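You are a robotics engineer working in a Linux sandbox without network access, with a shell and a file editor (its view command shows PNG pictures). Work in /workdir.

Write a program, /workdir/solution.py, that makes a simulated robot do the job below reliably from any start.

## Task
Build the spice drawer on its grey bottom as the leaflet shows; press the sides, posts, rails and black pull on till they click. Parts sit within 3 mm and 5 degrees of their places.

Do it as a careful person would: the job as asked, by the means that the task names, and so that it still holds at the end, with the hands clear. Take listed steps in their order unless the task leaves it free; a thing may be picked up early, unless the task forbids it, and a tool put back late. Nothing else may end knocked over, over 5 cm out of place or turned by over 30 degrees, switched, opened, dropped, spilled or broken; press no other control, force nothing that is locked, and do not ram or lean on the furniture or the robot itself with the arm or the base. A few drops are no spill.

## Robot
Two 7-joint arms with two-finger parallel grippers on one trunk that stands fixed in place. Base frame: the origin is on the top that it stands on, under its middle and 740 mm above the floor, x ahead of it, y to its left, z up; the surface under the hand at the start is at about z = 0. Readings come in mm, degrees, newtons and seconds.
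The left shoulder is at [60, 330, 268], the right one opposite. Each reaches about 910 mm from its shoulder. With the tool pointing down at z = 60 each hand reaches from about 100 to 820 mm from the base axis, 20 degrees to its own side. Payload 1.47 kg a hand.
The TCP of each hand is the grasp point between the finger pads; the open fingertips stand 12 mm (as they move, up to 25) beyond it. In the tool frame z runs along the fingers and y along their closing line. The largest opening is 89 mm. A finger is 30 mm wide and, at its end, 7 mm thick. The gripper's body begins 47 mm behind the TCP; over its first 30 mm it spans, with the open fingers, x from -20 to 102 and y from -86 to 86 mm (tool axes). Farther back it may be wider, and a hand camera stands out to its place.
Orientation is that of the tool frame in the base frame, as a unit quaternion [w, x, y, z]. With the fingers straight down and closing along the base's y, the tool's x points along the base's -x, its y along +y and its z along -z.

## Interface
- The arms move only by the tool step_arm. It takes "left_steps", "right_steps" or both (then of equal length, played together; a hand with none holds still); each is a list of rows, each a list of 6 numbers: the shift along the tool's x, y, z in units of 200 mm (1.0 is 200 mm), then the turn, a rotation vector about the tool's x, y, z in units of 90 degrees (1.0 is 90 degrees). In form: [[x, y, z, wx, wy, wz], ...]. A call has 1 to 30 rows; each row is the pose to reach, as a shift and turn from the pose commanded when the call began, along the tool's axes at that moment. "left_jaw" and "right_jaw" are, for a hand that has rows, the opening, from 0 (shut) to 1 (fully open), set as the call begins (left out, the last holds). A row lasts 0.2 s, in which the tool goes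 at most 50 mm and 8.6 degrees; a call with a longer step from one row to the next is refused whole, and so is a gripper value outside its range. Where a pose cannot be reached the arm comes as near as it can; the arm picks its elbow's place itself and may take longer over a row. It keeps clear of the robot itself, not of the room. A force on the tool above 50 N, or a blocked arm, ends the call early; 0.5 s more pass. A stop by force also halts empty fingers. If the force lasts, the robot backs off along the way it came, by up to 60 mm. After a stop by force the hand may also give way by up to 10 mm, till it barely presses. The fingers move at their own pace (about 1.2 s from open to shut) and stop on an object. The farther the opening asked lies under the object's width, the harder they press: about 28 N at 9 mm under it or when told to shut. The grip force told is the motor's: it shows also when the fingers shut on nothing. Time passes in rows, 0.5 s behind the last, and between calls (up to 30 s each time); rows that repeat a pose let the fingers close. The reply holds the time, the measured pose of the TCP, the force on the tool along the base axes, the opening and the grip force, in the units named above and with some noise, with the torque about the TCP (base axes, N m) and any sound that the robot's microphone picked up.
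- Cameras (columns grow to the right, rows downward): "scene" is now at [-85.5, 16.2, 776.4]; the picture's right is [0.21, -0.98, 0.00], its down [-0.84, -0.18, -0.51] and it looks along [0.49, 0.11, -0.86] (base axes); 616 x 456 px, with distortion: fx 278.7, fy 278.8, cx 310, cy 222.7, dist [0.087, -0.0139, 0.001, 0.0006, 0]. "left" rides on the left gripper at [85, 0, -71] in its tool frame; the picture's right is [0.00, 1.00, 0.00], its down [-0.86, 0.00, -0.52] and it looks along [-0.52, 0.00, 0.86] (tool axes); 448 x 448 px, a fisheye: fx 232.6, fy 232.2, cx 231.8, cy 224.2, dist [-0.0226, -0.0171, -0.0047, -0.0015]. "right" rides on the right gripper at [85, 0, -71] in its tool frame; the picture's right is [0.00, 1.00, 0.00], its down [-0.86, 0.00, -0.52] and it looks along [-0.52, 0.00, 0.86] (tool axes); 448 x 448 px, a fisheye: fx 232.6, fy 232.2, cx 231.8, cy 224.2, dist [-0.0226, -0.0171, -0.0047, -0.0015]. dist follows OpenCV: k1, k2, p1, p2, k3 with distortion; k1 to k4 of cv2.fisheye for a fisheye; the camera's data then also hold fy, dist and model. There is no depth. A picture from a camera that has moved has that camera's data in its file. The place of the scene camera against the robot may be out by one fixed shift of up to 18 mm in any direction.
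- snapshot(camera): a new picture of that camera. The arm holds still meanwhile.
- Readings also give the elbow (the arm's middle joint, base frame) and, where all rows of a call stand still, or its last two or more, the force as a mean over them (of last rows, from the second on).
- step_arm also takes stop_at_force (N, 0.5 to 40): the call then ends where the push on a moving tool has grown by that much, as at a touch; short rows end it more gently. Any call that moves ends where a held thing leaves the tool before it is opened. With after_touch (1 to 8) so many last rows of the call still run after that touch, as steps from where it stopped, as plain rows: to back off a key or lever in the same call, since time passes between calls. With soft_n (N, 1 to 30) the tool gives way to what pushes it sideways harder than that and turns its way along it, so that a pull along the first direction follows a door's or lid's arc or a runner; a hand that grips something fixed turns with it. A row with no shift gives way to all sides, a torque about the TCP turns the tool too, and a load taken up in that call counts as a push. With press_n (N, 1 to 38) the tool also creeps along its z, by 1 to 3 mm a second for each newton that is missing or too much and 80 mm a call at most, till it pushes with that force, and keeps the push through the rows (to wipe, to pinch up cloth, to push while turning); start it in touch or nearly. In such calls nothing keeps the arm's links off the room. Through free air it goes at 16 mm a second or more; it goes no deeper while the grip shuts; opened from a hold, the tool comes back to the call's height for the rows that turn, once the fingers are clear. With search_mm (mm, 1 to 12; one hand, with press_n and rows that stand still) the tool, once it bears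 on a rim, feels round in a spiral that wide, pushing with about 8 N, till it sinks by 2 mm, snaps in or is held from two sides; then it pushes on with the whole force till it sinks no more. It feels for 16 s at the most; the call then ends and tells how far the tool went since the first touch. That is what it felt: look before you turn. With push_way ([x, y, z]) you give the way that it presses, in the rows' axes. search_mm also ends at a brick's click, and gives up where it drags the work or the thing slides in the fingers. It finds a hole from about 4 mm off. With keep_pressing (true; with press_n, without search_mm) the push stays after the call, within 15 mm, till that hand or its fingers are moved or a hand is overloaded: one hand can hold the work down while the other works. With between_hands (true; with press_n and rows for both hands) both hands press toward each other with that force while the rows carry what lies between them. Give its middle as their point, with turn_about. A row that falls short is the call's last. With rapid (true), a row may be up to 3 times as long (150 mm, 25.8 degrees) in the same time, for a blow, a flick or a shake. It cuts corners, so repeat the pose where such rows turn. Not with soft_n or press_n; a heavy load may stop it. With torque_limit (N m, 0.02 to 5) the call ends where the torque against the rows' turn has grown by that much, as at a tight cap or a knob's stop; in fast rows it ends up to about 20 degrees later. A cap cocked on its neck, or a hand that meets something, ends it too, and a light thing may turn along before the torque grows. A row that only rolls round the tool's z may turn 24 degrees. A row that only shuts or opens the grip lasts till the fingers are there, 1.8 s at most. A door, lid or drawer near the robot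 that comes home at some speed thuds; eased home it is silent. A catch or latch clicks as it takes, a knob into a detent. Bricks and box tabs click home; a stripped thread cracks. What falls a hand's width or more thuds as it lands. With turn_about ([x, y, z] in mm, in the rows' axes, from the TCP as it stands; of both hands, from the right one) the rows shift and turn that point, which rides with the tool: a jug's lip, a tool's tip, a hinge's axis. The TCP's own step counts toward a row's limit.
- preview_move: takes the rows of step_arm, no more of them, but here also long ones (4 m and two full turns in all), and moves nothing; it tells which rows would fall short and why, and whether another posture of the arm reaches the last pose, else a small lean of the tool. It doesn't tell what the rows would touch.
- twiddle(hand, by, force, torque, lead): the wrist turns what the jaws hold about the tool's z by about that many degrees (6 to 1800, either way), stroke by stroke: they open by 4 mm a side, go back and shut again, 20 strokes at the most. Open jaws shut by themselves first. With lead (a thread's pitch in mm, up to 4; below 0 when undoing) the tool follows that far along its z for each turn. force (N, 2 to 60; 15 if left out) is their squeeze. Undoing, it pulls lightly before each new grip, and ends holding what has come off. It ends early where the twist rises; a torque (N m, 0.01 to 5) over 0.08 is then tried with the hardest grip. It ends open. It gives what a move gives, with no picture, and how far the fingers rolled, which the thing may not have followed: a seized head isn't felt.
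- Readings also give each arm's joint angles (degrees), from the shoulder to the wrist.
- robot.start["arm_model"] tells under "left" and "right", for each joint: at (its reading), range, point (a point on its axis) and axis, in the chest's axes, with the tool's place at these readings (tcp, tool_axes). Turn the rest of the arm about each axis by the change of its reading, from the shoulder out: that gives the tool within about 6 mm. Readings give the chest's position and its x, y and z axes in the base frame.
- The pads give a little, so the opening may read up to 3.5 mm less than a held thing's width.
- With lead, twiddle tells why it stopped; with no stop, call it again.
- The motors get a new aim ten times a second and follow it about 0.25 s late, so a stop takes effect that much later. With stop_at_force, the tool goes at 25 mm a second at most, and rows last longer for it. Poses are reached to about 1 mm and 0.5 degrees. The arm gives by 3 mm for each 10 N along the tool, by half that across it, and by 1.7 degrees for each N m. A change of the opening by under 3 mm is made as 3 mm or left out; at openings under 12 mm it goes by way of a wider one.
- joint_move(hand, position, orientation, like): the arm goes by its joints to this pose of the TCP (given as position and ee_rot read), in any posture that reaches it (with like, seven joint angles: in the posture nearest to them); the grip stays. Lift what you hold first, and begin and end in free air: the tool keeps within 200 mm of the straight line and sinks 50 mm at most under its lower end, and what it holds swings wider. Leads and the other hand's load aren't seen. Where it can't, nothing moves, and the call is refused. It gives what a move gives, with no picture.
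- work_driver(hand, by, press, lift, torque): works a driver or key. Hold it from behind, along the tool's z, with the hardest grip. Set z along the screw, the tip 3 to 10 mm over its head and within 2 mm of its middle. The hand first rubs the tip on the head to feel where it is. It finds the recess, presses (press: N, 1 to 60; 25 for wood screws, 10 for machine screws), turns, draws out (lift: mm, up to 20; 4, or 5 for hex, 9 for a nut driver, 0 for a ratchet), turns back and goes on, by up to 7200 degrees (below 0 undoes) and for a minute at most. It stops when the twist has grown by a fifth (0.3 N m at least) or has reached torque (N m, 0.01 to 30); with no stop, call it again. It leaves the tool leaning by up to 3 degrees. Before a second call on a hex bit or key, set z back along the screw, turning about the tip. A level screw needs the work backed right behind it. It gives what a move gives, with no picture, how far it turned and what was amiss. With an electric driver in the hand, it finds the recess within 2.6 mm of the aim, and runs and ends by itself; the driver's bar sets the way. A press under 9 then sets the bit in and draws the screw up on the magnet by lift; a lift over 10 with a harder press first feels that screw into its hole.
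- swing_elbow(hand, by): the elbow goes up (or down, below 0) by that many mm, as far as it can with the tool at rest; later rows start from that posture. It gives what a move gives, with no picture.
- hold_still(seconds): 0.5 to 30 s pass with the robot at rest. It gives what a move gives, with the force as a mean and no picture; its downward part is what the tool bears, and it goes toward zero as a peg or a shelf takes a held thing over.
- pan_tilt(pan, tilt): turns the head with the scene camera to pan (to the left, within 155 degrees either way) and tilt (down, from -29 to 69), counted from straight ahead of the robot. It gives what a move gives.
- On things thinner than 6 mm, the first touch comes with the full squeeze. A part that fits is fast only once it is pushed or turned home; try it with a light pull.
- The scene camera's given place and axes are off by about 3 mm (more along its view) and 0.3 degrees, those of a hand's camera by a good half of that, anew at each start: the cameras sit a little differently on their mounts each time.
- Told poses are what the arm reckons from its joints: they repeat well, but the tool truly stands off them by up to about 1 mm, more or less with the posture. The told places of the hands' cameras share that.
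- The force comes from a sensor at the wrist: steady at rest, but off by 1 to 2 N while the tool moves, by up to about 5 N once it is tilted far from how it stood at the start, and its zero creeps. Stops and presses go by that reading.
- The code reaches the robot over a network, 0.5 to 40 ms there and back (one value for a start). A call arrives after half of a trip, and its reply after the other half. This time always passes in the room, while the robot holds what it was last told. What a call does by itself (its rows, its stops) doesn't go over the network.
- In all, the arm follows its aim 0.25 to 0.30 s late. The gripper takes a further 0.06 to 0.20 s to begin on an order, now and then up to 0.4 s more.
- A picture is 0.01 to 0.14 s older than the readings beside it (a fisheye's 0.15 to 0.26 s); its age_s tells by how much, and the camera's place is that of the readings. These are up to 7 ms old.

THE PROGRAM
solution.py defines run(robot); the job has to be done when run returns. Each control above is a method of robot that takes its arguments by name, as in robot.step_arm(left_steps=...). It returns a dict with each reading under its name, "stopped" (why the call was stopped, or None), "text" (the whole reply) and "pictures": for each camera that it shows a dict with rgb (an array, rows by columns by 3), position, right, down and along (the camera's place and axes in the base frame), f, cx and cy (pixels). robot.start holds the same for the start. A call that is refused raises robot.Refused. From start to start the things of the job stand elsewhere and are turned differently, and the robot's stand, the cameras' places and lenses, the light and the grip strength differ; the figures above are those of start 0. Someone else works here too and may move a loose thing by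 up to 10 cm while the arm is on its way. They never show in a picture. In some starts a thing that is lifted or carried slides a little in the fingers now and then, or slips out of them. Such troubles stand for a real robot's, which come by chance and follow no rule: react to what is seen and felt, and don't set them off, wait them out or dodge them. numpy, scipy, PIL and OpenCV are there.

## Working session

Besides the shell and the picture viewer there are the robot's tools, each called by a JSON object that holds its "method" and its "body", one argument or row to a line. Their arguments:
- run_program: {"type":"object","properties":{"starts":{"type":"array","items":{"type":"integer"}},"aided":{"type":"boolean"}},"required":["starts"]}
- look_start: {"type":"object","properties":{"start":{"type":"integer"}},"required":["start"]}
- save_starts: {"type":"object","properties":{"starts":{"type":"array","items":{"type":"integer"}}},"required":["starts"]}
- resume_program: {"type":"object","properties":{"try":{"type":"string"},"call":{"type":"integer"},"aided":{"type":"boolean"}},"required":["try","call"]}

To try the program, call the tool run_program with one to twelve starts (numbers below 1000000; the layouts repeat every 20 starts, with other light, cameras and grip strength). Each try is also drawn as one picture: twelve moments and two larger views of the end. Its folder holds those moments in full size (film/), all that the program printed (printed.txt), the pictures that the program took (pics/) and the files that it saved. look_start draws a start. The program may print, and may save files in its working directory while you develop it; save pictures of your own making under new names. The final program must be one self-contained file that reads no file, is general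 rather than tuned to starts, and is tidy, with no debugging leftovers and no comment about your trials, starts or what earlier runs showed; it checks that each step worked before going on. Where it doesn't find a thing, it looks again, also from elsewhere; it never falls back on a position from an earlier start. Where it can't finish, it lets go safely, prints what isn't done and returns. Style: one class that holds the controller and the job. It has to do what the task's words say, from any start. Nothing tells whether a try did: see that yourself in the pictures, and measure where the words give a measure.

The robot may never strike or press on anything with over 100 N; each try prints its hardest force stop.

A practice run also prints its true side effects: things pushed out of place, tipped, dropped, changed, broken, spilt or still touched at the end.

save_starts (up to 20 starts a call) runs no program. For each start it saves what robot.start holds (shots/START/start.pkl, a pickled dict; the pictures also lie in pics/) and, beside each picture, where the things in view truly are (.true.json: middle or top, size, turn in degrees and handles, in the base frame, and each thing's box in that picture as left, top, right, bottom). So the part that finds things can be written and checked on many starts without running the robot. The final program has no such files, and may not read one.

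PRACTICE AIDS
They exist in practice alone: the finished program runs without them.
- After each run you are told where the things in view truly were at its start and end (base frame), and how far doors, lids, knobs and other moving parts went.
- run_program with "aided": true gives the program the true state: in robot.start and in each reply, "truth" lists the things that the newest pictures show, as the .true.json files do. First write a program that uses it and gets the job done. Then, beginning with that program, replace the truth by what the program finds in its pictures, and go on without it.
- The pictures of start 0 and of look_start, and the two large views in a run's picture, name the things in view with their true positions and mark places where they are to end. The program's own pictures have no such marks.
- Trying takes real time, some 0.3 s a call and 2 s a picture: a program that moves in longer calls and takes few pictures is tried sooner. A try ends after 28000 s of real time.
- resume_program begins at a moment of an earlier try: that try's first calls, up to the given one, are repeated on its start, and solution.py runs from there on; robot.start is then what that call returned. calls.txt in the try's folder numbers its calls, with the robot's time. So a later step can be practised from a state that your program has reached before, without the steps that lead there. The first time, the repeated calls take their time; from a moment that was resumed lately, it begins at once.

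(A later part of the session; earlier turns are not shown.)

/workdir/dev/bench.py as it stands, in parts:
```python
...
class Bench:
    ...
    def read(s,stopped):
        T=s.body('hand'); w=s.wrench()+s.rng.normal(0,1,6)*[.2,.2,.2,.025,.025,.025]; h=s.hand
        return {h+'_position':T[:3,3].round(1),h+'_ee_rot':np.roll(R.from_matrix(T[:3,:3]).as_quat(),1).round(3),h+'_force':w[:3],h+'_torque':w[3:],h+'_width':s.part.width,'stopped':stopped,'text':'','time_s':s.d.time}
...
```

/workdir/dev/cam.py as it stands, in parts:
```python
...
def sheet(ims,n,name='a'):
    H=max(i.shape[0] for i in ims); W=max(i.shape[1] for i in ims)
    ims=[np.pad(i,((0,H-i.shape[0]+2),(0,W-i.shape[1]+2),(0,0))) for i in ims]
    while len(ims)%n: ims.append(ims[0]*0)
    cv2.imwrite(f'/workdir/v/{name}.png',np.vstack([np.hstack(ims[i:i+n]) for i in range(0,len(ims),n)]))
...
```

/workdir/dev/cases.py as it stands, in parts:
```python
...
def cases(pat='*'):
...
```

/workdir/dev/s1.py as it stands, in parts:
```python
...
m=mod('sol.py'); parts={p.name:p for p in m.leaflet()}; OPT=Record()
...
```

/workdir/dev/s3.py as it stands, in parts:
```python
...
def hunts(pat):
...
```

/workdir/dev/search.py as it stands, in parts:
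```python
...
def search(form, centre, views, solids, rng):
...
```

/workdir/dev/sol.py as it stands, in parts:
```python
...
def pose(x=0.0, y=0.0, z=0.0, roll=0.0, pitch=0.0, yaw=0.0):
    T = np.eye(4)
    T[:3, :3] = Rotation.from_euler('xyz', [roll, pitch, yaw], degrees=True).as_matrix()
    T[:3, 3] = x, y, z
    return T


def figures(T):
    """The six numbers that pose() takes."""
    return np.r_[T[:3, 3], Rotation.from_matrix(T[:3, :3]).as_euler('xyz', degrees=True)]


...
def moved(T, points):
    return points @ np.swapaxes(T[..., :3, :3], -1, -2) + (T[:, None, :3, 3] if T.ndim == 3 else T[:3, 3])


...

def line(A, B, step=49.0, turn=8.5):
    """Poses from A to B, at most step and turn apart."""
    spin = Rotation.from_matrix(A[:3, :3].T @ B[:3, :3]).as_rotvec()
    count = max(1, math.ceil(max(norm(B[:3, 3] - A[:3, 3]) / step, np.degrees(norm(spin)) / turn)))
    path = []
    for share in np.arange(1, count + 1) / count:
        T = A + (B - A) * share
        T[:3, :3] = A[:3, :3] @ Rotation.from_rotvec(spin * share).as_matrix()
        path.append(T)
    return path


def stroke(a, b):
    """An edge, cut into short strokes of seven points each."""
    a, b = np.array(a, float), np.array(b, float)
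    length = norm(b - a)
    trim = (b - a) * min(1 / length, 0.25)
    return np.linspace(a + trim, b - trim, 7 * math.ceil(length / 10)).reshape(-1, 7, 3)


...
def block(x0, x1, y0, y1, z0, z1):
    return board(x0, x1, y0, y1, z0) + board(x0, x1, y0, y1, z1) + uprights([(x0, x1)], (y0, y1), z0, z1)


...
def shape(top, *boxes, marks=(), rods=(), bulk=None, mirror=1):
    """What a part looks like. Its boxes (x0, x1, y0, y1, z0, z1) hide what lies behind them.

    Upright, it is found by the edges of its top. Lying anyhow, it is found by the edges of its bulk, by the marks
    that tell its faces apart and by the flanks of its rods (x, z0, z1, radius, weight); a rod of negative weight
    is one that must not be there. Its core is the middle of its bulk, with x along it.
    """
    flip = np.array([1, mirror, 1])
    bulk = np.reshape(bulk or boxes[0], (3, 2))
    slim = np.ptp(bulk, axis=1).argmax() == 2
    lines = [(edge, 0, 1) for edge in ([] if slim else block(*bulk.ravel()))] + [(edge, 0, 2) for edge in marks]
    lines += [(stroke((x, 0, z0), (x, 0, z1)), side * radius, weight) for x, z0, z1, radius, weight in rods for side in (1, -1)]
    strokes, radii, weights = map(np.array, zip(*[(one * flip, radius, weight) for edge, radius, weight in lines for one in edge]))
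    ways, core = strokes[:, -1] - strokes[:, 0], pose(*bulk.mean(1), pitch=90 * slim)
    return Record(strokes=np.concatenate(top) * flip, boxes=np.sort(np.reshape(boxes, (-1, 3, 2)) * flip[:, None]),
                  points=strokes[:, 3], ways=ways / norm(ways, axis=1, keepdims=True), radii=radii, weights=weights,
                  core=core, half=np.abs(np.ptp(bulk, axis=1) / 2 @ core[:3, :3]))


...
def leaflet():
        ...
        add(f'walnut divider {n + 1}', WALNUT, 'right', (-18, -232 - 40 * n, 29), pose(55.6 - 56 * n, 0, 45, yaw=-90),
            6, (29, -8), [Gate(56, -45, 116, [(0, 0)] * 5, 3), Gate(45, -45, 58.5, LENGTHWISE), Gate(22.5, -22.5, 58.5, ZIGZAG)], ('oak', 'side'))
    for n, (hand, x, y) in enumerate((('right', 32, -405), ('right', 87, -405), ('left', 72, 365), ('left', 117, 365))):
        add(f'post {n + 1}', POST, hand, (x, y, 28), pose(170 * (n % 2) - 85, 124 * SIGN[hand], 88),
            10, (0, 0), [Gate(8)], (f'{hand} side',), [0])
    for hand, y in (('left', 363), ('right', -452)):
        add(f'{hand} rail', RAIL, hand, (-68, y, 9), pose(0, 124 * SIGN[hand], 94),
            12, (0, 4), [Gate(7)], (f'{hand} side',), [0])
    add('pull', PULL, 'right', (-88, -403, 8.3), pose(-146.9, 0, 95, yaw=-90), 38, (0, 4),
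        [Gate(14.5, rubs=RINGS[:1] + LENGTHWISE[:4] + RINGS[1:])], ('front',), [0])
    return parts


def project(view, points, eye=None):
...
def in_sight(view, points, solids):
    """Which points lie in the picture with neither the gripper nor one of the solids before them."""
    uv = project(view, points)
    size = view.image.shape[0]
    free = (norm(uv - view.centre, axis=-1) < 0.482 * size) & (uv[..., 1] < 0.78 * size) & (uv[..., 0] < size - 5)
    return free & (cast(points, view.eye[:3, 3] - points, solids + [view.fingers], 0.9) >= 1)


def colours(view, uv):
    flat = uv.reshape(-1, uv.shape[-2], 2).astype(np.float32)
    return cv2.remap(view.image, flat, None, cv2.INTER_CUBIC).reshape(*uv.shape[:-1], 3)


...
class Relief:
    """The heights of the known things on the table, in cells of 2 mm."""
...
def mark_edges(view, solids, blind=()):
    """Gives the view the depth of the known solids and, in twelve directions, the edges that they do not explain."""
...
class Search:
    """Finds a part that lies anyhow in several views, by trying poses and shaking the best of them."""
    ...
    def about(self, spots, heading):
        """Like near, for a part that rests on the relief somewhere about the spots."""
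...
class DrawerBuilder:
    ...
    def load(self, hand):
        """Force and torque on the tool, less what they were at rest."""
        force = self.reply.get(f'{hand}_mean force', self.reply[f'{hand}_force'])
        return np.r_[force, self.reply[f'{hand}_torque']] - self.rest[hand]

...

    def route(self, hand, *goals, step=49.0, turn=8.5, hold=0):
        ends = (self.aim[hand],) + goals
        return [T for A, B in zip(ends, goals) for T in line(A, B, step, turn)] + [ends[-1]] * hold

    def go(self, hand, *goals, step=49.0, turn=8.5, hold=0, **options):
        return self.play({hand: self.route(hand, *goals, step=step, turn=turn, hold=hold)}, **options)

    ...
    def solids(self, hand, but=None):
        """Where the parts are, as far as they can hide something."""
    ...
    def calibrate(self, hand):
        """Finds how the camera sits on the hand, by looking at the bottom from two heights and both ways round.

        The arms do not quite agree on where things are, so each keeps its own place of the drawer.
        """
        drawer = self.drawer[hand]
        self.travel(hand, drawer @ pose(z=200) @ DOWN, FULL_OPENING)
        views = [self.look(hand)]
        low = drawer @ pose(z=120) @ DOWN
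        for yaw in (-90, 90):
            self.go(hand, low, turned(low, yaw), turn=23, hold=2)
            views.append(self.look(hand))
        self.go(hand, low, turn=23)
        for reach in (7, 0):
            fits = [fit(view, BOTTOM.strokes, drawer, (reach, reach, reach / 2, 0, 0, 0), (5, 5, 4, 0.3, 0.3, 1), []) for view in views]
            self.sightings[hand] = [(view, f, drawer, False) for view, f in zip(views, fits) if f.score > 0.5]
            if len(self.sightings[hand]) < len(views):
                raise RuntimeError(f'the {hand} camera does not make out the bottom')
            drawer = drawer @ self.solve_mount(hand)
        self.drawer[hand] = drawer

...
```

```bash
cd /workdir; cat dev/rec.py; echo ------; cat dev/x6.py; echo ------; cat dev/s3.py; echo -----; cat dev/mock.py; echo ----; cat dev/s1.py; ls data | tr '\n' ' '
```

```text
# ---- development only
import pickle, sys, time, warnings
warnings.filterwarnings('ignore', 'Gimbal')
np.set_printoptions(precision=2, suppress=True, linewidth=170)
_LOG = open('dev.txt', 'w')
def say(*a): print(*a, file=_LOG, flush=True)
class Rec:
    def __init__(s, r): s.r = r; s.start = r.start; s.Refused = r.Refused; s.f = open('rec.pkl', 'wb'); pickle.dump(r.start, s.f); s.n = 0; s.truth = None
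    def __getattr__(s, name):
        def call(**kw):
            out = getattr(s.r, name)(**kw); s.n += 1
            pickle.dump((name, kw, out), s.f); s.f.flush()
            if out.get('truth'): s.truth = out['truth']
            if out.get('heard'): say('      heard', out['heard'], out.get('time_s'))
            if out.get('stopped'): say('      STOP', out['stopped'])
            if 'out of reach' in out.get('text', ''): say('      SHORT', [l for l in out['text'].split('\n') if 'out of reach' in l])
            return out
        return call
_fit = fit
def fit(view, strokes, T, span, slack, solids):
    f = _fit(view, strokes, T, span, slack, solids)
    who = sys._getframe(1).f_code.co_name
    if who not in ('<listcomp>', 'attempt', 'find_bottom', 'calibrate'): say('   fit', who, figures(inv(T) @ f.pose), '%.2f' % f.score, len(getattr(f, 'hits', ())))
    return f
_near = Search.near
def near(q, guesses, heading, stages=()):
    f = _near(q, guesses, heading, stages); b, part = NOW; C = f.pose @ q.form.core
    if q.relief: say('  R   found', figures(inv(b.drawer[part.hand]) @ C).round(), 'share %.2f' % f.share, b.true(part, C[:3, 3]))
    else: say('  R   in hand', figures(inv(guesses[0] @ q.form.core) @ C).round(1), 'share %.2f' % f.share)
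    return f
Search.near = near
class Dev(DrawerBuilder):
    def go(s, hand, *a, **k):
        ok = super().go(hand, *a, **k)
        fr = sys._getframe(1); who = fr.f_code.co_name; l = fr.f_locals
        if who == 'press' and 'height' not in l: say('     #%d press' % s.robot.n, (s.tool(hand) - l['T'])[:3, 3].round(1), s.load(hand)[:3].round(1))
        if who == 'sound' and l.get('height') == 3: say('     #%d insert' % s.robot.n, 'err', figures(s.held.grip @ inv(s.aim[hand]) @ s.tool(hand) @ inv(s.held.grip)), s.load(hand)[:3].round(1))
        return ok
    def feel(s, part, seat, gate, ends):
        o = super().feel(part, seat, gate, ends)
        M = inv(seat) @ s.tool(part.hand) @ inv(part.grip)
        e = moved(M, np.array([[-gate.half, 0, gate.edge], [gate.half, 0, gate.edge]])) - [[-gate.half, 0, gate.edge + gate.height], [gate.half, 0, gate.edge + gate.height]]
        f = lambda a: ' '.join('%4.1f' % v for v in a)
        say('     #%d g%g aim' % (s.robot.n, gate.height), f(np.delete(ends.T.ravel(), 1)), '| is', f(np.delete(e.T.ravel(), 1)), '| F', f(np.r_[o[:, 0].sum(), o.T.ravel()[2:]]))
        return o
    def fit_part(s, part):
        say(part.name, s.reply['time_s'], '#%d' % s.robot.n)
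        super().fit_part(part)
        if STOP_AFTER == part.name: raise RuntimeError('dev stop')
    def true(s, part, near):
        key = next(v for k, v in {'post': 'post', 'side': 'side', 'back': 'back', 'front': 'front', 'oak': 'oak div', 'walnut': 'walnut', 'rail': 'gallery', 'pull': 'pull'}.items() if k in part.name)
        ts = [t for t in s.robot.truth or [] if key in t['name']]
        t = min(ts, key=lambda t: norm(t['centre'] - near)) if ts else None
        return t and 'err %s tilt %s' % ((near - t['centre']).round(1), t['tilt'])
    def pick(s, part):
        ok = super().pick(part)
        if ok and part.name in DROPS and s.holding(part):
            DROPS.remove(part.name); u = DICE.uniform; hand = part.hand
            if u() < FAR:
                T = at_height(s.aim[hand], s.safe_height(part)); s.go(hand, T)
                L = line(T, at_height(s.seat(part) @ part.grip, T[2, 3]), 10, 3); T = L[int(u() * len(L))]
            else:
                T = raised(s.aim[hand], u(10, 110)); s.go(hand, T); k = (T[2, 3] - (part.home @ part.grip)[2, 3]) / 120
                T = pose(u(-15, 15) * k, u(-15, 15) * k) @ T @ pose(roll=u(-20, 20) * k, pitch=u(-6, 6) * k, yaw=u(-10, 10) * k)
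            s.go(hand, T); s.set_jaw(hand, FULL_OPENING); say('  R DROPPED', part.name, '#%d' % s.robot.n, figures(inv(part.home @ part.grip) @ T).round())
        return ok
    def orbit(s, hand, spot):
        r = super().orbit(hand, spot); say('  R orbit #%d' % s.robot.n, moved(inv(s.drawer[hand]), spot).round()); return r
    def hunt(s, part, heading):
        global NOW
        NOW = s, part; return super().hunt(part, heading)
    def snatch(s, part, g):
        say('  R grasp #%d cost %.1f w %.0f open %.0f depth %.0f lean %.0f tilt %.0f' % (s.robot.n, g.cost, g.width, g.opening, g.depth, g.lean, np.degrees(np.arccos(-g.pose[2, 2]))))
        r = super().snatch(part, g); say('  R snatch', r, s.reply[part.hand + '_width'], 'short %.1f' % -(inv(g.grip) @ part.grip)[2, 3]); return r
    def hang(s, part, *a):
        r = super().hang(part, *a); say('  R hang', r, '#%d' % s.robot.n, s.reply[OTHER[part.hand] + '_width']); return r
    def take_over(s, part, *a):
        r = super().take_over(part, *a); say('  R take_over', r, '#%d' % s.robot.n, s.reply[part.hand + '_width'], 'reversed' * bool(part.grip[0, 0] < 0)); return r
    def lay_down(s, hand):
        say('  R lay_down', hand, '#%d' % s.robot.n); super().lay_down(hand)
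    def retrieve(s, part):
        t = s.reply['time_s']; say('  R retrieve', part.name, '#%d' % s.robot.n); r = super().retrieve(part); say('  R retrieved', r, '%.0f s' % (s.reply['time_s'] - t)); return r
    def solve_mount(s, hand):
        r = super().solve_mount(hand); say('   mount', hand, figures(s.mount[hand]), ); return r
    def insert(s, part, seat, first=0):
        r = super().insert(part, seat, first); say('   felt', None if r is None else figures(inv(seat) @ r), 'grip', figures(part.grip @ DOWN)); return r
    def sound(s, part, rim):
        z = part.grip[2, 3]; super().sound(part, rim)
        if part.grip[2, 3] != z: say('   SLID by touch %.1f #%d' % (part.grip[2, 3] - z, s.robot.n))
    def holding(s, part):
        ok = super().holding(part)
        if not ok and s.held is part and sys._getframe(1).f_code.co_name != 'grip':
            say('   NOT HOLDING in', sys._getframe(1).f_code.co_name, s.reply[part.hand + '_width'])
        return ok
    def see_drawer(s, view, part):
        if s.robot.truth and s.held:
            N = view.tool @ inv(part.grip)
            t = min(s.robot.truth, key=lambda t: norm(np.array(t['centre']) - N[:3, 3] + (0, 0, 20)))
            say('   TRUE', t['name'], moved(inv(N), np.array(t['centre'], float)).round(1), 'tilt', t.get('tilt'))
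        return super().see_drawer(view, part)
    def fasten(s):
        say('FASTEN', s.joints(), s.reply['time_s'], '#%d' % s.robot.n); r = super().fasten(); say('   fastened', r, s.joints()); return r
    def check(s, part):
        r = super().check(part)
        if not r: say('   CHECK FAILED')
        return r
    def straighten(s, hand):
        n = s.robot.n; super().straighten(hand)
        if s.robot.n > n: say('   straightened', np.round(s.reply[hand + '_joint angles']))
    def put_back(s, part):
        say('   SET DOWN #%d' % s.robot.n); super().put_back(part)
    def push_home(s, part, *a):
        say('   push_home', part.name, a, 0); return super().push_home(part, *a)
STOP_AFTER = None; DROPS = []; FAR = 0.2; DICE = None
def dice(robot):
    global DICE
    DICE = np.random.default_rng(int(np.asarray(robot.start['pictures']['scene']['rgb']).sum()))
def run(robot):
    Dev(Rec(robot)).run()
def resumed(robot):
    b = Dev(Rec(robot)); d = pickle.load(open('/workdir/dev/state.pkl', 'rb'))
    for p, q in zip(b.parts, d.pop('parts')): p.__dict__.update(q)
    held = d.pop('held'); b.held = next((p for p in b.parts if p.name == held), None); b.__dict__.update(d)
    return b
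------
def run(robot):
    global STOP_AFTER
    dice(robot); b = Dev(Rec(robot))
    if DICE.random() < 0.5:
        DROPS.extend(['left side', 'right side', 'back', 'front', 'oak divider 1']); STOP_AFTER = 'oak divider 1'
        return b.run()
    for hand in SIGN: b.unwind(hand, b.parking(hand))
    b.find_bottom()
    for hand in ('right', 'left'): b.calibrate(hand)
    for part in b.parts: part.home = part.place = b.drawer[part.hand] @ part.rack
    P = {p.name: p for p in b.parts}
    for n in ('left side', 'right side', 'back'): b.fit_part(P[n])
    DROPS.extend(['right rail', 'pull', 'post 1', 'post 2'])
    for n in list(DROPS):
        try:
            if 'post' in n: b.fit_part(P[n]); continue
            b.pick(P[n]); b.held = None; b.retrieve(P[n]); say('  R located', b.locate(P[n]))
        except RuntimeError as e: say('  R error', e); break
------
"""python s3.py 'h033*' [only=..] [all=1]: searches on recorded hunts"""
from s1 import *
def hunts(pat):
    for f in sorted(glob.glob(f'/workdir/data/{pat}.pkl')):
        h=open(f,'rb'); i=0
        while True:
            try: c=Record(**pickle.load(h))
            except EOFError: break
            c.id=f.split('/')[-1][1:-4].replace('_start','_')+'_%d'%i; i+=1
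            c.views=[Record(**v) for o in c.orbits[:2] for v in o[1]]; c.spots=[o[0] for o in c.orbits[:2]]
            for v in c.views: v.image=v.image.astype(np.float32)
            key=next(v for k,v in KIND.items() if k in c.name)
            c.ts=[t for o in c.orbits[:2] for t in o[2] or [] if key in t['name'] and all(np.linalg.norm(t['centre']-(T@parts[c.name].shape.core)[:3,3])>7 for T,_ in c.solids)]
            c.solids=[(c.drawer,m.KIT)]+c.solids
            yield c
if __name__=='__main__':
  import re
  for c in hunts(sys.argv[1]):
    if not re.search(getattr(OPT,'only',''),c.name+' '+c.id): continue
    part=parts[c.name]; form=part.shape; t=time.time(); relief=m.Relief(c.solids); rng=np.random.default_rng(int(getattr(OPT,'seed',0)))
    for v in c.views: m.mark_edges(v,c.solids,[(c.drawer,m.LEAFLET)])
    txt=''
    for k in map(int,getattr(OPT,'k','12')):
        f=m.Search(form,c.views[:4*k],rng,relief).about(c.spots[:k],c.heading); C=f.pose@form.core
        true=min(c.ts,key=lambda t:np.linalg.norm(t['centre']-C[:3,3])) if c.ts else None; err=C[:3,3]-true['centre'] if true else m.figures(m.inv(c.drawer)@C)[:3].round()
        good=np.linalg.norm(err)<(12 if form is m.FRONT or 'side' in c.name else 4); txt+=' | %s %s share %.2f tilt %.0f/%s'%('ok ' if good else 'BAD' if true else '?',err,f.share,np.degrees(np.arccos(f.pose[2,2])),true and true['tilt'])
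    ok+=good; n+=1
    try: g=m.plan_grasp(part,f.pose,relief,[],rng); gs='cost %.0f w %.0f op %.0f d %.0f tilt %.0f'%(g.cost,g.width,g.opening,g.depth,np.degrees(np.arccos(-g.pose[2,2])))
    except RuntimeError: g=None; gs='none'
    print(c.id,c.name[:10],txt,'%.0fs'%(time.time()-t),gs,flush=True)
    if not good or getattr(OPT,'all',0): ims+=[draw(c,c.views[j],form,f.pose,60 if form is m.POST else 130,g) for j in (-4,-2)]
  print(ok,'of',n)
  if ims: cam.sheet(ims[:20],4,getattr(OPT,'out','a'))
-----
"""Dry run of the recovery on a robot that only tracks poses."""
from cases import *
import kin, replay, copy, warnings
warnings.filterwarnings('ignore')
m=mod('sol.py'); Rot=m.Rotation
start,calls=replay.load('032_start100'); PIC=next(o for n,k,o in calls if n=='snapshot')['pictures']; PIC=list(PIC.values())[0]
class Mock:
    class Refused(Exception): pass
    def __init__(s): s.start=dict(start); s.T={}; s.w={'left':89,'right':89}; s.q={h:np.array(start[h+'_joint angles']) for h in m.SIGN}; s.hold={}; s.j={}; s.n=0
    def out(s):
        o=dict(start,stopped=None,text='',time_s=s.n); s.n+=1
        for h,T in s.T.items():
            o[h+'_position']=T[:3,3].tolist(); o[h+'_ee_rot']=np.roll(Rot.from_matrix(T[:3,:3]).as_quat(),1).tolist(); o[h+'_width']=s.w[h]; o[h+'_finger_force']=28*(s.j.get(h)==0 and s.w[h]>0); o[h+'_joint angles']=s.q[h]
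        return o
    def reach(s,h,T,q0,tag):
        q,e=kin.ik(h,T[:3,3],T[:3,:3],np.array(q0,float)); s.q[h]=q
        if e>3 or tag=='jm': print('   ',tag,sys._getframe(3).f_code.co_name,sys._getframe(4).f_code.co_name,h,m.figures(T).round(),q.round(),'UNREACHED %.0f'%e if e>3 else '')
    def step_arm(s,**k):
        for h in m.SIGN:
            if h+'_steps' in k:
                prev=T0=s.T[h]
                for r in k[h+'_steps']:
                    D=m.pose(*np.array(r[:3])*200); D[:3,:3]=Rot.from_rotvec(np.array(r[3:])*90,degrees=True).as_matrix(); T=T0@D
                    d=m.inv(prev)@T; v=Rot.from_matrix(d[:3,:3]).as_rotvec(degrees=True)
                    assert m.norm(d[:3,3])<50 and (m.norm(v)<8.6 or m.norm(v[:2])<.01 and m.norm(d[:3,3])<.01 and m.norm(v)<24),(d,v); prev=T
                s.T[h]=T; s.reach(h,T,s.q[h],'row')
                if h+'_jaw' in k: s.j[h]=k[h+'_jaw']; s.w[h]=max(k[h+'_jaw']*89,s.hold.get(h,0))
        return s.out()
    def joint_move(s,hand,position,orientation,like):
        T=m.pose(*position); T[:3,:3]=Rot.from_quat(np.roll(orientation,-1)).as_matrix(); s.T[hand]=T; s.reach(hand,T,like,'jm'); return s.out()
    def snapshot(s,camera):
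        E=s.T[camera]@m.pose(85,0,-71); R=E[:3,:3]
        return dict(pictures={camera:dict(PIC,position=E[:3,3],right=R@(0,1,0),down=R@(-.86,0,-.52),along=R@(-.52,0,.86))})
for name,place in (('left side',m.pose(-10,230,3,roll=90,yaw=10)),('back',m.pose(-10,-400,2,roll=-90,yaw=170)),('post 1',m.pose(60,-300,-11,pitch=90,yaw=40)),('pull',m.pose(-130,-300,-16,roll=180,yaw=-10))):
    r=Mock(); b=m.DrawerBuilder(r); b.drawer=dict.fromkeys(m.SIGN,m.pose(323,70,31))
    for h in m.SIGN: b.unwind(h,b.parking(h))
    for p in b.parts: p.home=p.place=b.drawer['left']@p.rack
    part=next(p for p in b.parts if p.name==name)
    for p in b.parts[:b.parts.index(part)] if 0 else []: pass
    for p in b.parts:
        if p is part: break
        p.done=True; p.place=b.seat(p)
    part.grip=b.choose_grip(part); place=b.drawer['left']@place; print(name)
    def about(q,spots,heading): return m.Record(pose=place,share=.6)
    _n=getattr(m.Search,'_n',m.Search.near); m.Search._n=_n
    def near(q,g,h,st=()):
        if name=='pull': _n(q,g,h,st)
        return m.Record(pose=g[0],share=.6)
    m.Search.about,m.Search.near=about,near
    sn=b.snatch
    def snatch(part,g):
        print('  grasp',m.figures(g.pose).round(),g.cost,g.width,g.opening,g.depth,g.lean); r.hold={part.hand:g.width,m.OTHER[part.hand]:part.width}; o=sn(part,g); r.hold[part.hand]=part.width; return o
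    b.snatch=snatch
    print(b.retrieve(part),r.n)
b.lay_down('right')
----
from cases import *
import time
m=mod('sol.py'); parts={p.name:p for p in m.leaflet()}; OPT=Record()
for a in sys.argv[2:]:
    if '=' in a: k,v=a.split('='); setattr(OPT,k,v)
ims=[]; ok=n=0; found={}
def solids(c): return [(c.drawer,m.KIT)]+[(T,parts[k].shape.boxes) for k,T in c.places.items() if k!=c.name and T[2,3]>-100]+[(T,parts[k].shape.boxes) for (r,k),T in found.items() if r==c.id[:7] and k!=c.name]
def draw(c,v,form,T,half=150,g=None):
    im=cv2.resize(gam(v.image),None,fx=2,fy=2,interpolation=cv2.INTER_CUBIC)
    P=m.moved(T,form.points); ok=m.in_sight(v,P,[(T,form.boxes)])|(form.radii!=0)
    for u in m.project(v,P)[ok]: cv2.circle(im,tuple(np.rint(u*2+.5).astype(int)),1,(0,0,255),-1)
    if g:
        for s in (1,-1):
            p=g.opening/2; t=m.fingertips(g.opening)
            for z in (t,t-15):
                cv2.polylines(im,[np.rint(2*m.project(v,m.moved(g.pose,np.array([(-15,s*p,z),(15,s*p,z),(15,s*(p+7),z),(-15,s*(p+7),z)])))).astype(np.int32)],True,(0,255,0) if z==t else (255,255,0))
    u,w=(m.project(v,(T@form.core)[:3,3])*2).astype(int)
    im=cv2.resize(np.pad(im,((half*2,)*2,(half*2,)*2,(0,0)))[w:w+4*half,u:u+4*half],(380,380),interpolation=cv2.INTER_AREA); cv2.putText(im,c.id,(3,16),0,.55,(0,255,255),1); return im
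if __name__=='__main__':
  for c in cases(sys.argv[1]):
    if getattr(OPT,'only','') not in c.name+c.id: continue
    part=parts[c.name]; form=part.shape; t=time.time(); S=solids(c); relief=m.Relief(S); rng=np.random.default_rng(0)
    for v in c.views: m.mark_edges(v,S,[(c.drawer,m.LEAFLET)])
    f=m.Search(form,c.views,rng,relief).about([c.centre[:3,3]],np.array([1,0,0]))
    C=f.pose@form.core; err=C[:3,3]-c.true['centre'] if c.true else np.zeros(3)+np.nan
    good=np.linalg.norm(err)<(12 if form is m.FRONT or 'side' in c.name else 5); ok+=good; n+=1; found[c.id[:7],c.name]=f.pose
    try: g=m.plan_grasp(part,f.pose,relief,[],rng); gs='cost %.1f w %.0f op %.0f d %.0f lean %.0f tilt %.0f'%(g.cost,g.width,g.opening,g.depth,g.lean,np.degrees(np.arccos(-g.pose[2,2])))
    except RuntimeError: g=None; gs='none'
    print(c.id,'%-16s'%c.name,'ok ' if good else 'BAD',err,'tilt %3.0f/%s'%(np.degrees(np.arccos(f.pose[2,2])),c.true and c.true['tilt']),'share %.2f'%f.share,'%.0fs'%(time.time()-t),gs,flush=True)
    if not good or getattr(OPT,'all',0): ims.append(draw(c,c.views[1],form,f.pose,50 if form is m.POST else 110,g))
  print(ok,'of',n)
  if ims: cam.sheet(ims[:20],5,getattr(OPT,'out','a'))
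031_start100.pkl 031_start102.pkl 031_start104.pkl 031_start111.pkl 031_start112.pkl 031_start113.pkl 031_start117.pkl 031_start121.pkl 031_start125.pkl 031_start128.pkl 032_start100.pkl 032_start102.pkl 032_start104.pkl 032_start111.pkl 032_start112.pkl 032_start113.pkl 032_start117.pkl h033_start130.pkl h033_start131.pkl h033_start132.pkl h033_start133.pkl h033_start134.pkl h033_start135.pkl h033_start137.pkl h033_start139.pkl 
```

```bash
cd /workdir/dev; cp sol.py sol_v7.py; python - <<'E'
s=open('sol.py').read()
def rep(a,b,n=1):
    global s
    assert s.count(a)==n,(a,s.count(a)); s=s.replace(a,b)
# pure rolls are found by line itself
rep('''def line(A, B, step=49.0, turn=8.5):
    """Poses from A to B, at most step and turn apart."""
    spin = Rotation.from_matrix(A[:3, :3].T @ B[:3, :3]).as_rotvec()
    count = max(1, math.ceil(max(norm(B[:3, 3] - A[:3, 3]) / step, np.degrees(norm(spin)) / turn)))
''','''def line(A, B, step=49.0):
    """Poses from A to B, at most a step apart and turning no faster than a row may."""
    length, spin = norm(B[:3, 3] - A[:3, 3]), Rotation.from_matrix(A[:3, :3].T @ B[:3, :3]).as_rotvec()
    turn = 23 if length + norm(spin[:2]) < 1e-4 else 8.5
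    count = max(1, math.ceil(max(length / step, np.degrees(norm(spin)) / turn)))
''')
rep('''    def route(self, hand, *goals, step=49.0, turn=8.5, hold=0):''','''    def route(self, hand, *goals, step=49.0, hold=0):''')
rep('line(A, B, step, turn)]','line(A, B, step)]')
rep('def go(self, hand, *goals, step=49.0, turn=8.5, hold=0, **options):','def go(self, hand, *goals, step=49.0, hold=0, **options):')
rep('step=step, turn=turn, hold=hold','step=step, hold=hold')
s=s.replace(', turn=23','')
rep('''    lines = [(edge, 0, 1) for edge in ([] if slim else block(*bulk.ravel()))] + [(edge, 0, 2) for edge in marks]
''','''    lines = [(edge, 0, 2) for edge in marks]
    if not slim:
        lines += [(edge, 0, 1) for edge in block(*bulk.ravel())]
        lines += [(stroke((x * 1.04, y, z), (x + np.sign(x) * 22, y, z)), 0, -2) for x, y, z in itertools.product(*bulk)]
''')
rep('''    that tell its faces apart and by the flanks of its rods (x, z0, z1, radius, weight); a rod of negative weight
    is one that must not be there. Its core is the middle of its bulk, with x along it.''','''    that tell its faces apart and by the flanks of its rods (x, z0, z1, radius, weight). Lines of negative weight
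    must not show: they run on beyond its ends. Its core is the middle of its bulk, with x along it.''')
rep("38, (0, 4),","38, (4, 4),")
open('sol.py','w').write(s)
E
cat cases.py
cat > s4.py <<'E'
"""python s4.py TAG : all recorded searches -> found_TAG.pkl"""
from s3 import *
import re
def every(which):
    if 'h' in which:
        for c in hunts('h0*'): yield c
    if 'c' in which:
        for c in cases('03*'):
            c.solids=solids(c); c.spots=[c.centre[:3,3]]; c.heading=np.array([1,0,0]); c.ts=[c.true] if c.true else []; yield c
if __name__=='__main__':
  out=[]
  for c in every(sys.argv[1]):
    if not re.search(getattr(OPT,'only',''),c.name+' '+c.id): continue
    part=parts[c.name]; form=part.shape; t=time.time(); relief=m.Relief(c.solids); rng=np.random.default_rng(int(getattr(OPT,'seed',0)))
    for v in c.views: m.mark_edges(v,c.solids,[(c.drawer,m.LEAFLET)])
    f=m.Search(form,c.views,rng,relief).about(c.spots,c.heading); C=f.pose@form.core; found[c.id[:7],c.name]=f.pose
    true=min(c.ts,key=lambda t:np.linalg.norm(t['centre']-C[:3,3])) if c.ts else None; err=C[:3,3]-true['centre'] if true else m.figures(m.inv(c.drawer)@C)[:3].round()
    good=np.linalg.norm(err)<(12 if form is m.FRONT or 'side' in c.name else 4); ok+=good; n+=1
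    print(c.id,c.name[:10],'%s %s share %.2f tilt %.0f/%s'%('ok ' if good else 'BAD' if true else '?',err,f.share,np.degrees(np.arccos(f.pose[2,2])),true and true['tilt']),'%.0fs'%(time.time()-t),flush=True)
    out.append(dict(id=c.id,name=c.name,pose=f.pose,solids=c.solids,drawer=c.drawer,good=good,share=f.share))
  print(ok,'of',n)
  if not hasattr(OPT,'only'): pickle.dump(out,open('found_%s.pkl'%sys.argv[1],'wb'))
E
(OMP_NUM_THREADS=1 python s4.py h > /tmp/s4h.txt 2>&1 &) ; (OMP_NUM_THREADS=1 python s4.py c > /tmp/s4c.txt 2>&1 &) ; sleep 560; cat /tmp/s4h.txt; tail -3 /tmp/s4c.txt
```

```text
import sys, pickle, glob, types, numpy as np
sys.path.insert(0,'/workdir/dev')
from types import SimpleNamespace as Record
import cam, cv2
np.set_printoptions(precision=1,suppress=True,linewidth=170)
def mod(*files):
    m=types.ModuleType('m'); exec('\n'.join(open('/workdir/dev/'+f).read() for f in files or ('sol.py',)),m.__dict__); return m
KIND={'post':'post','side':'side','back':'back','front':'front','oak':'oak div','walnut':'walnut','rail':'gallery','pull':'pull'}
def cases(pat='*'):
    for f in sorted(glob.glob(f'/workdir/data/{pat}.pkl')):
        h=open(f,'rb'); i=0
        while True:
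            try: c=Record(**pickle.load(h))
            except EOFError: break
            c.id=f.split('/')[-1][:-4].replace('_start','_')+'_%d'%i; i+=1
            c.views=[Record(**v) for v in c.views]
            for v in c.views: v.image=v.image.astype(np.float32)
            key=next(v for k,v in KIND.items() if k in c.name)
            ts=[t for v in c.views for t in v.truth if key in t['name'] and (key!='side' or c.name[:4] in t['name'])]
            others=[T[:2,3] for n,T in c.places.items() if n!=c.name and T[2,3]>-100 and n.split()[0 if key!='gallery' else -1]==c.name.split()[0 if key!='gallery' else -1]]
            ts=[t for t in ts if all(np.linalg.norm(t['centre'][:2]-o)>6 for o in others) and abs(t['centre'][1]-c.centre[1,3])<200]
            c.true=min(ts,key=lambda t:np.linalg.norm(t['centre'][:2]-c.centre[:2,3])) if ts else None
            yield c
def gam(im,g=.75): return np.ascontiguousarray((255*(np.clip(im,0,255)/255.)**g).astype(np.uint8)[...,::-1])
033_130_0 right rail ok  [-1.6 -0.1 -0.3] share 0.56 tilt 77/0 18s
033_130_1 pull ? [ -18. -233.   23.] share 0.49 tilt 119/None 16s
033_131_0 right rail ok  [ 1.1  0.2 -0.1] share 0.58 tilt 91/90 18s
033_131_1 pull ? [ -88. -403.    0.] share 0.52 tilt 0/None 16s
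033_131_2 post 1 ok  [0.1 0.9 0.6] share 0.61 tilt 91/90 9s
033_131_3 post 1 ok  [0.3 0.6 1.5] share 0.59 tilt 89/90 9s
033_131_4 post 1 ok  [0.3 0.4 0.5] share 0.52 tilt 96/90 9s
033_132_0 left side ok  [-0.4 -1.3  4.1] share 0.60 tilt 20/21 23s
033_132_1 right side ok  [-0.1 -4.3  1.3] share 0.65 tilt 67/67 21s
033_132_2 back ok  [0.2 0.1 0.2] share 0.63 tilt 92/90 21s
033_133_0 right rail ok  [0.3 0.1 0.2] share 0.63 tilt 91/90 17s
033_133_1 pull BAD [ 54.1 -48.1  23. ] share 0.49 tilt 120/35 15s
033_133_2 pull BAD [110.1 -60.7  28.9] share 0.52 tilt 119/35 15s
033_133_3 pull BAD [ 119.3 -100.5   29.2] share 0.53 tilt 114/35 15s
033_133_4 pull BAD [ 116.2 -100.7   29.2] share 0.49 tilt 118/35 16s
033_133_5 pull BAD [149.5 -50.9  29.7] share 0.49 tilt 90/35 15s
033_134_0 left side ok  [-1.3 -4.4  1.2] share 0.58 tilt 82/81 24s
033_134_1 right side ok  [-0.2 -4.1 -0. ] share 0.69 tilt 92/90 22s
033_135_0 right rail ok  [-0.3  2.1  2.3] share 0.52 tilt 76/180 17s
033_135_1 right rail BAD [  1.9 -10.2  -1.8] share 0.47 tilt 112/180 18s
033_135_2 right rail BAD [ -1.3 -10.1  -1.6] share 0.46 tilt 112/180 19s
033_135_3 right rail BAD [  1.5 -10.3  -1.4] share 0.47 tilt 107/180 18s
033_135_4 right rail BAD [-0.  -9.8 -1.5] share 0.47 tilt 112/180 18s
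033_137_0 right rail ok  [ 0.7 -0.4 -0. ] share 0.67 tilt 3/0 18s
033_137_1 pull ? [ -83. -423.    3.] share 0.54 tilt 89/None 14s
033_137_2 pull ? [ -84. -421.    3.] share 0.56 tilt 89/None 15s
033_137_3 post 1 ok  [-0.1  0.6  1.6] share 0.58 tilt 95/90 9s
033_137_4 post 2 ok  [ 0.9 -0.6  0.9] share 0.56 tilt 89/90 9s
033_139_0 right rail ok  [0.9 0.6 0. ] share 0.60 tilt 0/0 18s
033_139_1 pull ? [ -90. -421.    3.] share 0.56 tilt 89/None 16s
033_139_2 post 1 ok  [-0.6  0.3  1.4] share 0.69 tilt 88/90 9s
033_139_3 post 1 ok  [ 0.  -0.   1.5] share 0.63 tilt 91/90 9s
033_139_4 post 1 ok  [-0.5 -0.1  0.6] share 0.65 tilt 96/90 8s
033_139_5 post 1 ok  [-0.4 -0.1  0.3] share 0.60 tilt 89/90 9s
033_139_6 post 1 ok  [ 0.2 -0.2  1.7] share 0.66 tilt 93/90 9s
21 of 35
032_117_3 back ok  [0.7 0.8 0.1] share 0.47 tilt 29/28 12s
032_117_4 right rail ok  [-1.  -0.9  0.4] share 0.58 tilt 67/74 10s
41 of 55
```

```bash
cd /workdir/dev; cat /tmp/s4c.txt | grep -v ' ok '; python s3.py 'h033*' 'only=133_[123]|130_1|135_[01]' all=1 k=2
```

```text
031_102_0 post 3 BAD [-108.7   53.7    2.1] share 0.41 tilt 98/90 5s
031_102_1 post 1 BAD [ 90.1 138.7 -58.9] share 0.42 tilt 28/0 5s
031_104_0 post 4 BAD [-114.2  124.7   24.5] share 0.51 tilt 12/17 5s
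031_111_0 post 4 BAD [-0.2 -7.8  0.7] share 0.45 tilt 88/90 5s
031_112_1 post 1 BAD [27.9 28.3 25.4] share 0.46 tilt 83/24 5s
031_117_0 post 4 BAD [-2.7  2.5  1.6] share 0.45 tilt 53/61 5s
031_125_0 post 3 BAD [ -1.3 102.5   1.9] share 0.38 tilt 104/90 5s
031_125_1 post 1 BAD [ 87.5  80.5 -19.1] share 0.40 tilt 90/1 5s
032_100_5 pull ? [ -37. -347.    2.] share 0.60 tilt 115/None 9s
032_102_5 pull ? [ -43. -381.   -2.] share 0.53 tilt 100/None 9s
032_111_4 pull ? [ -91. -367.   14.] share 0.48 tilt 105/None 8s
032_112_0 front BAD [ -1.1 179.8 -13.7] share 0.38 tilt 22/77 22s
032_112_2 back BAD [11.6 17.8 -0.2] share 0.41 tilt 2/32 13s
032_112_3 right rail BAD [75.2 90.9 26.2] share 0.57 tilt 77/22 10s
41 of 55
033_130_1 pull  | ? [ -18. -233.   23.] share 0.49 tilt 119/None 15s cost 4 w 14 op 36 d 15 tilt 29
033_133_1 pull  | BAD [ 54.1 -48.1  23. ] share 0.49 tilt 120/35 16s cost 5 w 14 op 36 d 15 tilt 30
033_133_2 pull  | BAD [110.1 -60.7  28.9] share 0.52 tilt 119/35 16s cost 6 w 14 op 29 d 12 tilt 29
033_133_3 pull  | BAD [ 119.3 -100.5   29.2] share 0.53 tilt 114/35 16s cost 4 w 14 op 32 d 15 tilt 24
033_135_0 right rail  | ok  [-0.3  2.1  2.3] share 0.52 tilt 76/180 19s cost 45 w 13 op 33 d 17 tilt 17
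033_135_1 right rail  | BAD [  1.9 -10.2  -1.8] share 0.47 tilt 112/180 18s cost 19 w 13 op 22 d 5 tilt 20
1 of 6
```

View /workdir/v/a.png

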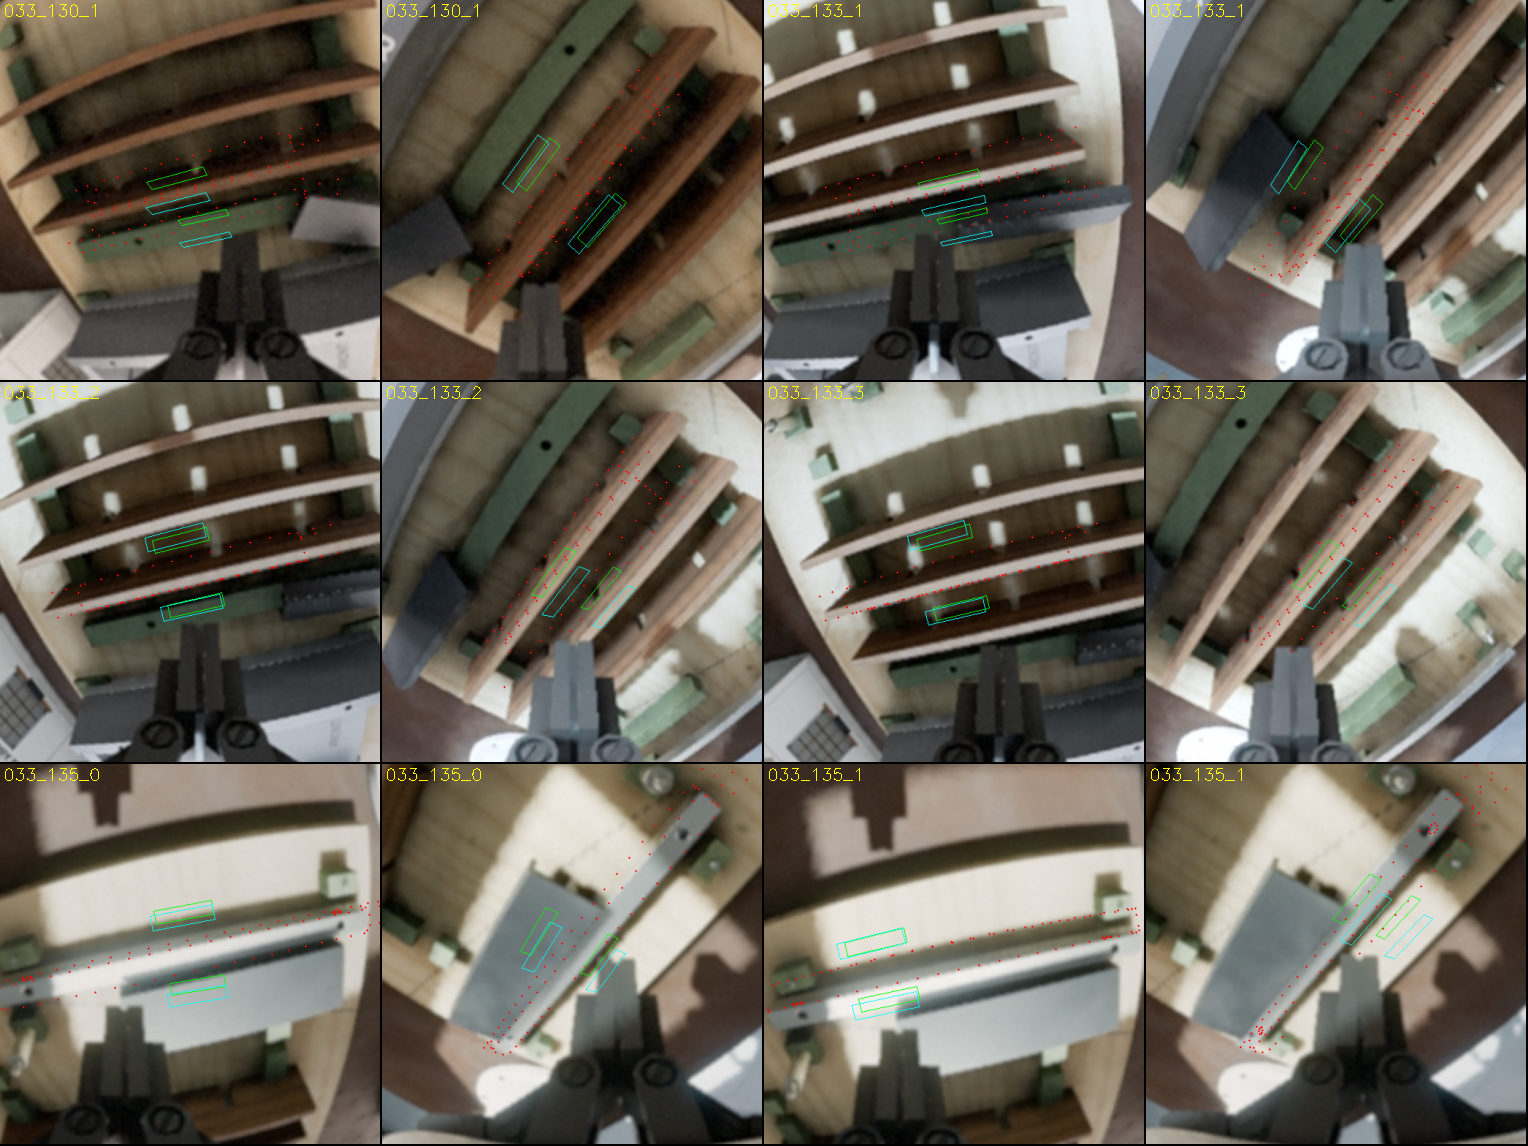

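```bash
cd /workdir/dev; cat > s5.py <<'E'
from s4 import *
F={d['id']:d for w in 'hc' for d in pickle.load(open(f'found_{w}.pkl','rb'))}
S={}
def tint(c): 
    l=np.log(c+12); return np.stack([l[...,0]-l[...,2],l[...,1]-(l[...,0]+l[...,2])/2],-1)
for c in every('hc'):
    d=F[c.id]; form=parts[c.name].shape
    if not (d['good'] or c.name=='pull' and not c.id.startswith(('033_130','033_133'))): continue
    P=m.moved(d['pose']@form.core,np.random.uniform(-.6,.6,(60,3))*form.half*(1.4,1,1))
    for v in c.views[:4]:
        ok=m.in_sight(v,P,c.solids)
        if ok.sum()<10: continue
        t=tint(m.colours(v,m.project(v,P[ok])[None])[0]); S.setdefault(c.name.split()[0 if c.name[:4] in('post','oak ','waln') else -1],[]).append(t[:8])
        Q=m.moved(c.drawer,np.random.uniform((-180,-470,-16),(140,470,-16),(300,3))); ok=m.in_sight(v,Q,c.solids)
        if ok.sum()>3: S.setdefault('floor',[]).append(tint(m.colours(v,m.project(v,Q[ok])[None])[0])[:3])
        for T,b in c.solids[1:]:
            for nm,f in (('oak',m.OAK),('walnut',m.WALNUT)):
                if b.shape==f.boxes.shape and np.allclose(b,f.boxes):
                    Q=m.moved(T@f.core,np.random.uniform(-.8,.8,(5,3))*f.half); ok=m.in_sight(v,Q,[s for s in c.solids if s[0] is not T])
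                    if ok.any(): S.setdefault(nm,[]).append(tint(m.colours(v,m.project(v,Q[ok])[None])[0])[:2])
ims=[]
for k,v in S.items():
    v=np.concatenate(v); im=np.full((300,380,3),255,np.uint8)
    for x in np.arange(-.4,1.5,.2): cv2.line(im,(int(100+200*x),0),(int(100+200*x),300),(0,0,0) if abs(x)<.01 else (220,220,220))
    for y in np.arange(-.3,.31,.1): cv2.line(im,(0,int(150-400*y)),(380,int(150-400*y)),(0,0,0) if abs(y)<.01 else (220,220,220))
    for a,b in v[:3000]: cv2.circle(im,(int(100+200*a),int(150-400*b)),1,(0,0,200),-1)
    cv2.putText(im,k,(3,16),0,.6,(0,0,0),1); ims.append(im); print(k,len(v),np.percentile(v,[10,50,90],axis=0).T.round(2).tolist())
cam.sheet(ims,4,'a')
E
python s5.py
```

```text
rail 384 [[-0.2, -0.07, 0.01], [0.01, 0.03, 0.05]]
floor 816 [[0.04, 0.3, 0.58], [0.02, 0.07, 0.12]]
walnut 1144 [[0.11, 0.54, 0.77], [-0.04, 0.01, 0.05]]
pull 224 [[-0.27, -0.12, 0.14], [0.02, 0.04, 0.07]]
post 672 [[-0.16, -0.01, 0.29], [0.03, 0.06, 0.09]]
side 256 [[-0.16, -0.1, -0.04], [0.01, 0.02, 0.05]]
oak 601 [[0.39, 0.72, 1.38], [0.03, 0.11, 0.29]]
back 224 [[-0.12, -0.03, 0.08], [0.01, 0.03, 0.05]]
front 96 [[0.01, 0.05, 0.31], [0.01, 0.02, 0.04]]
```

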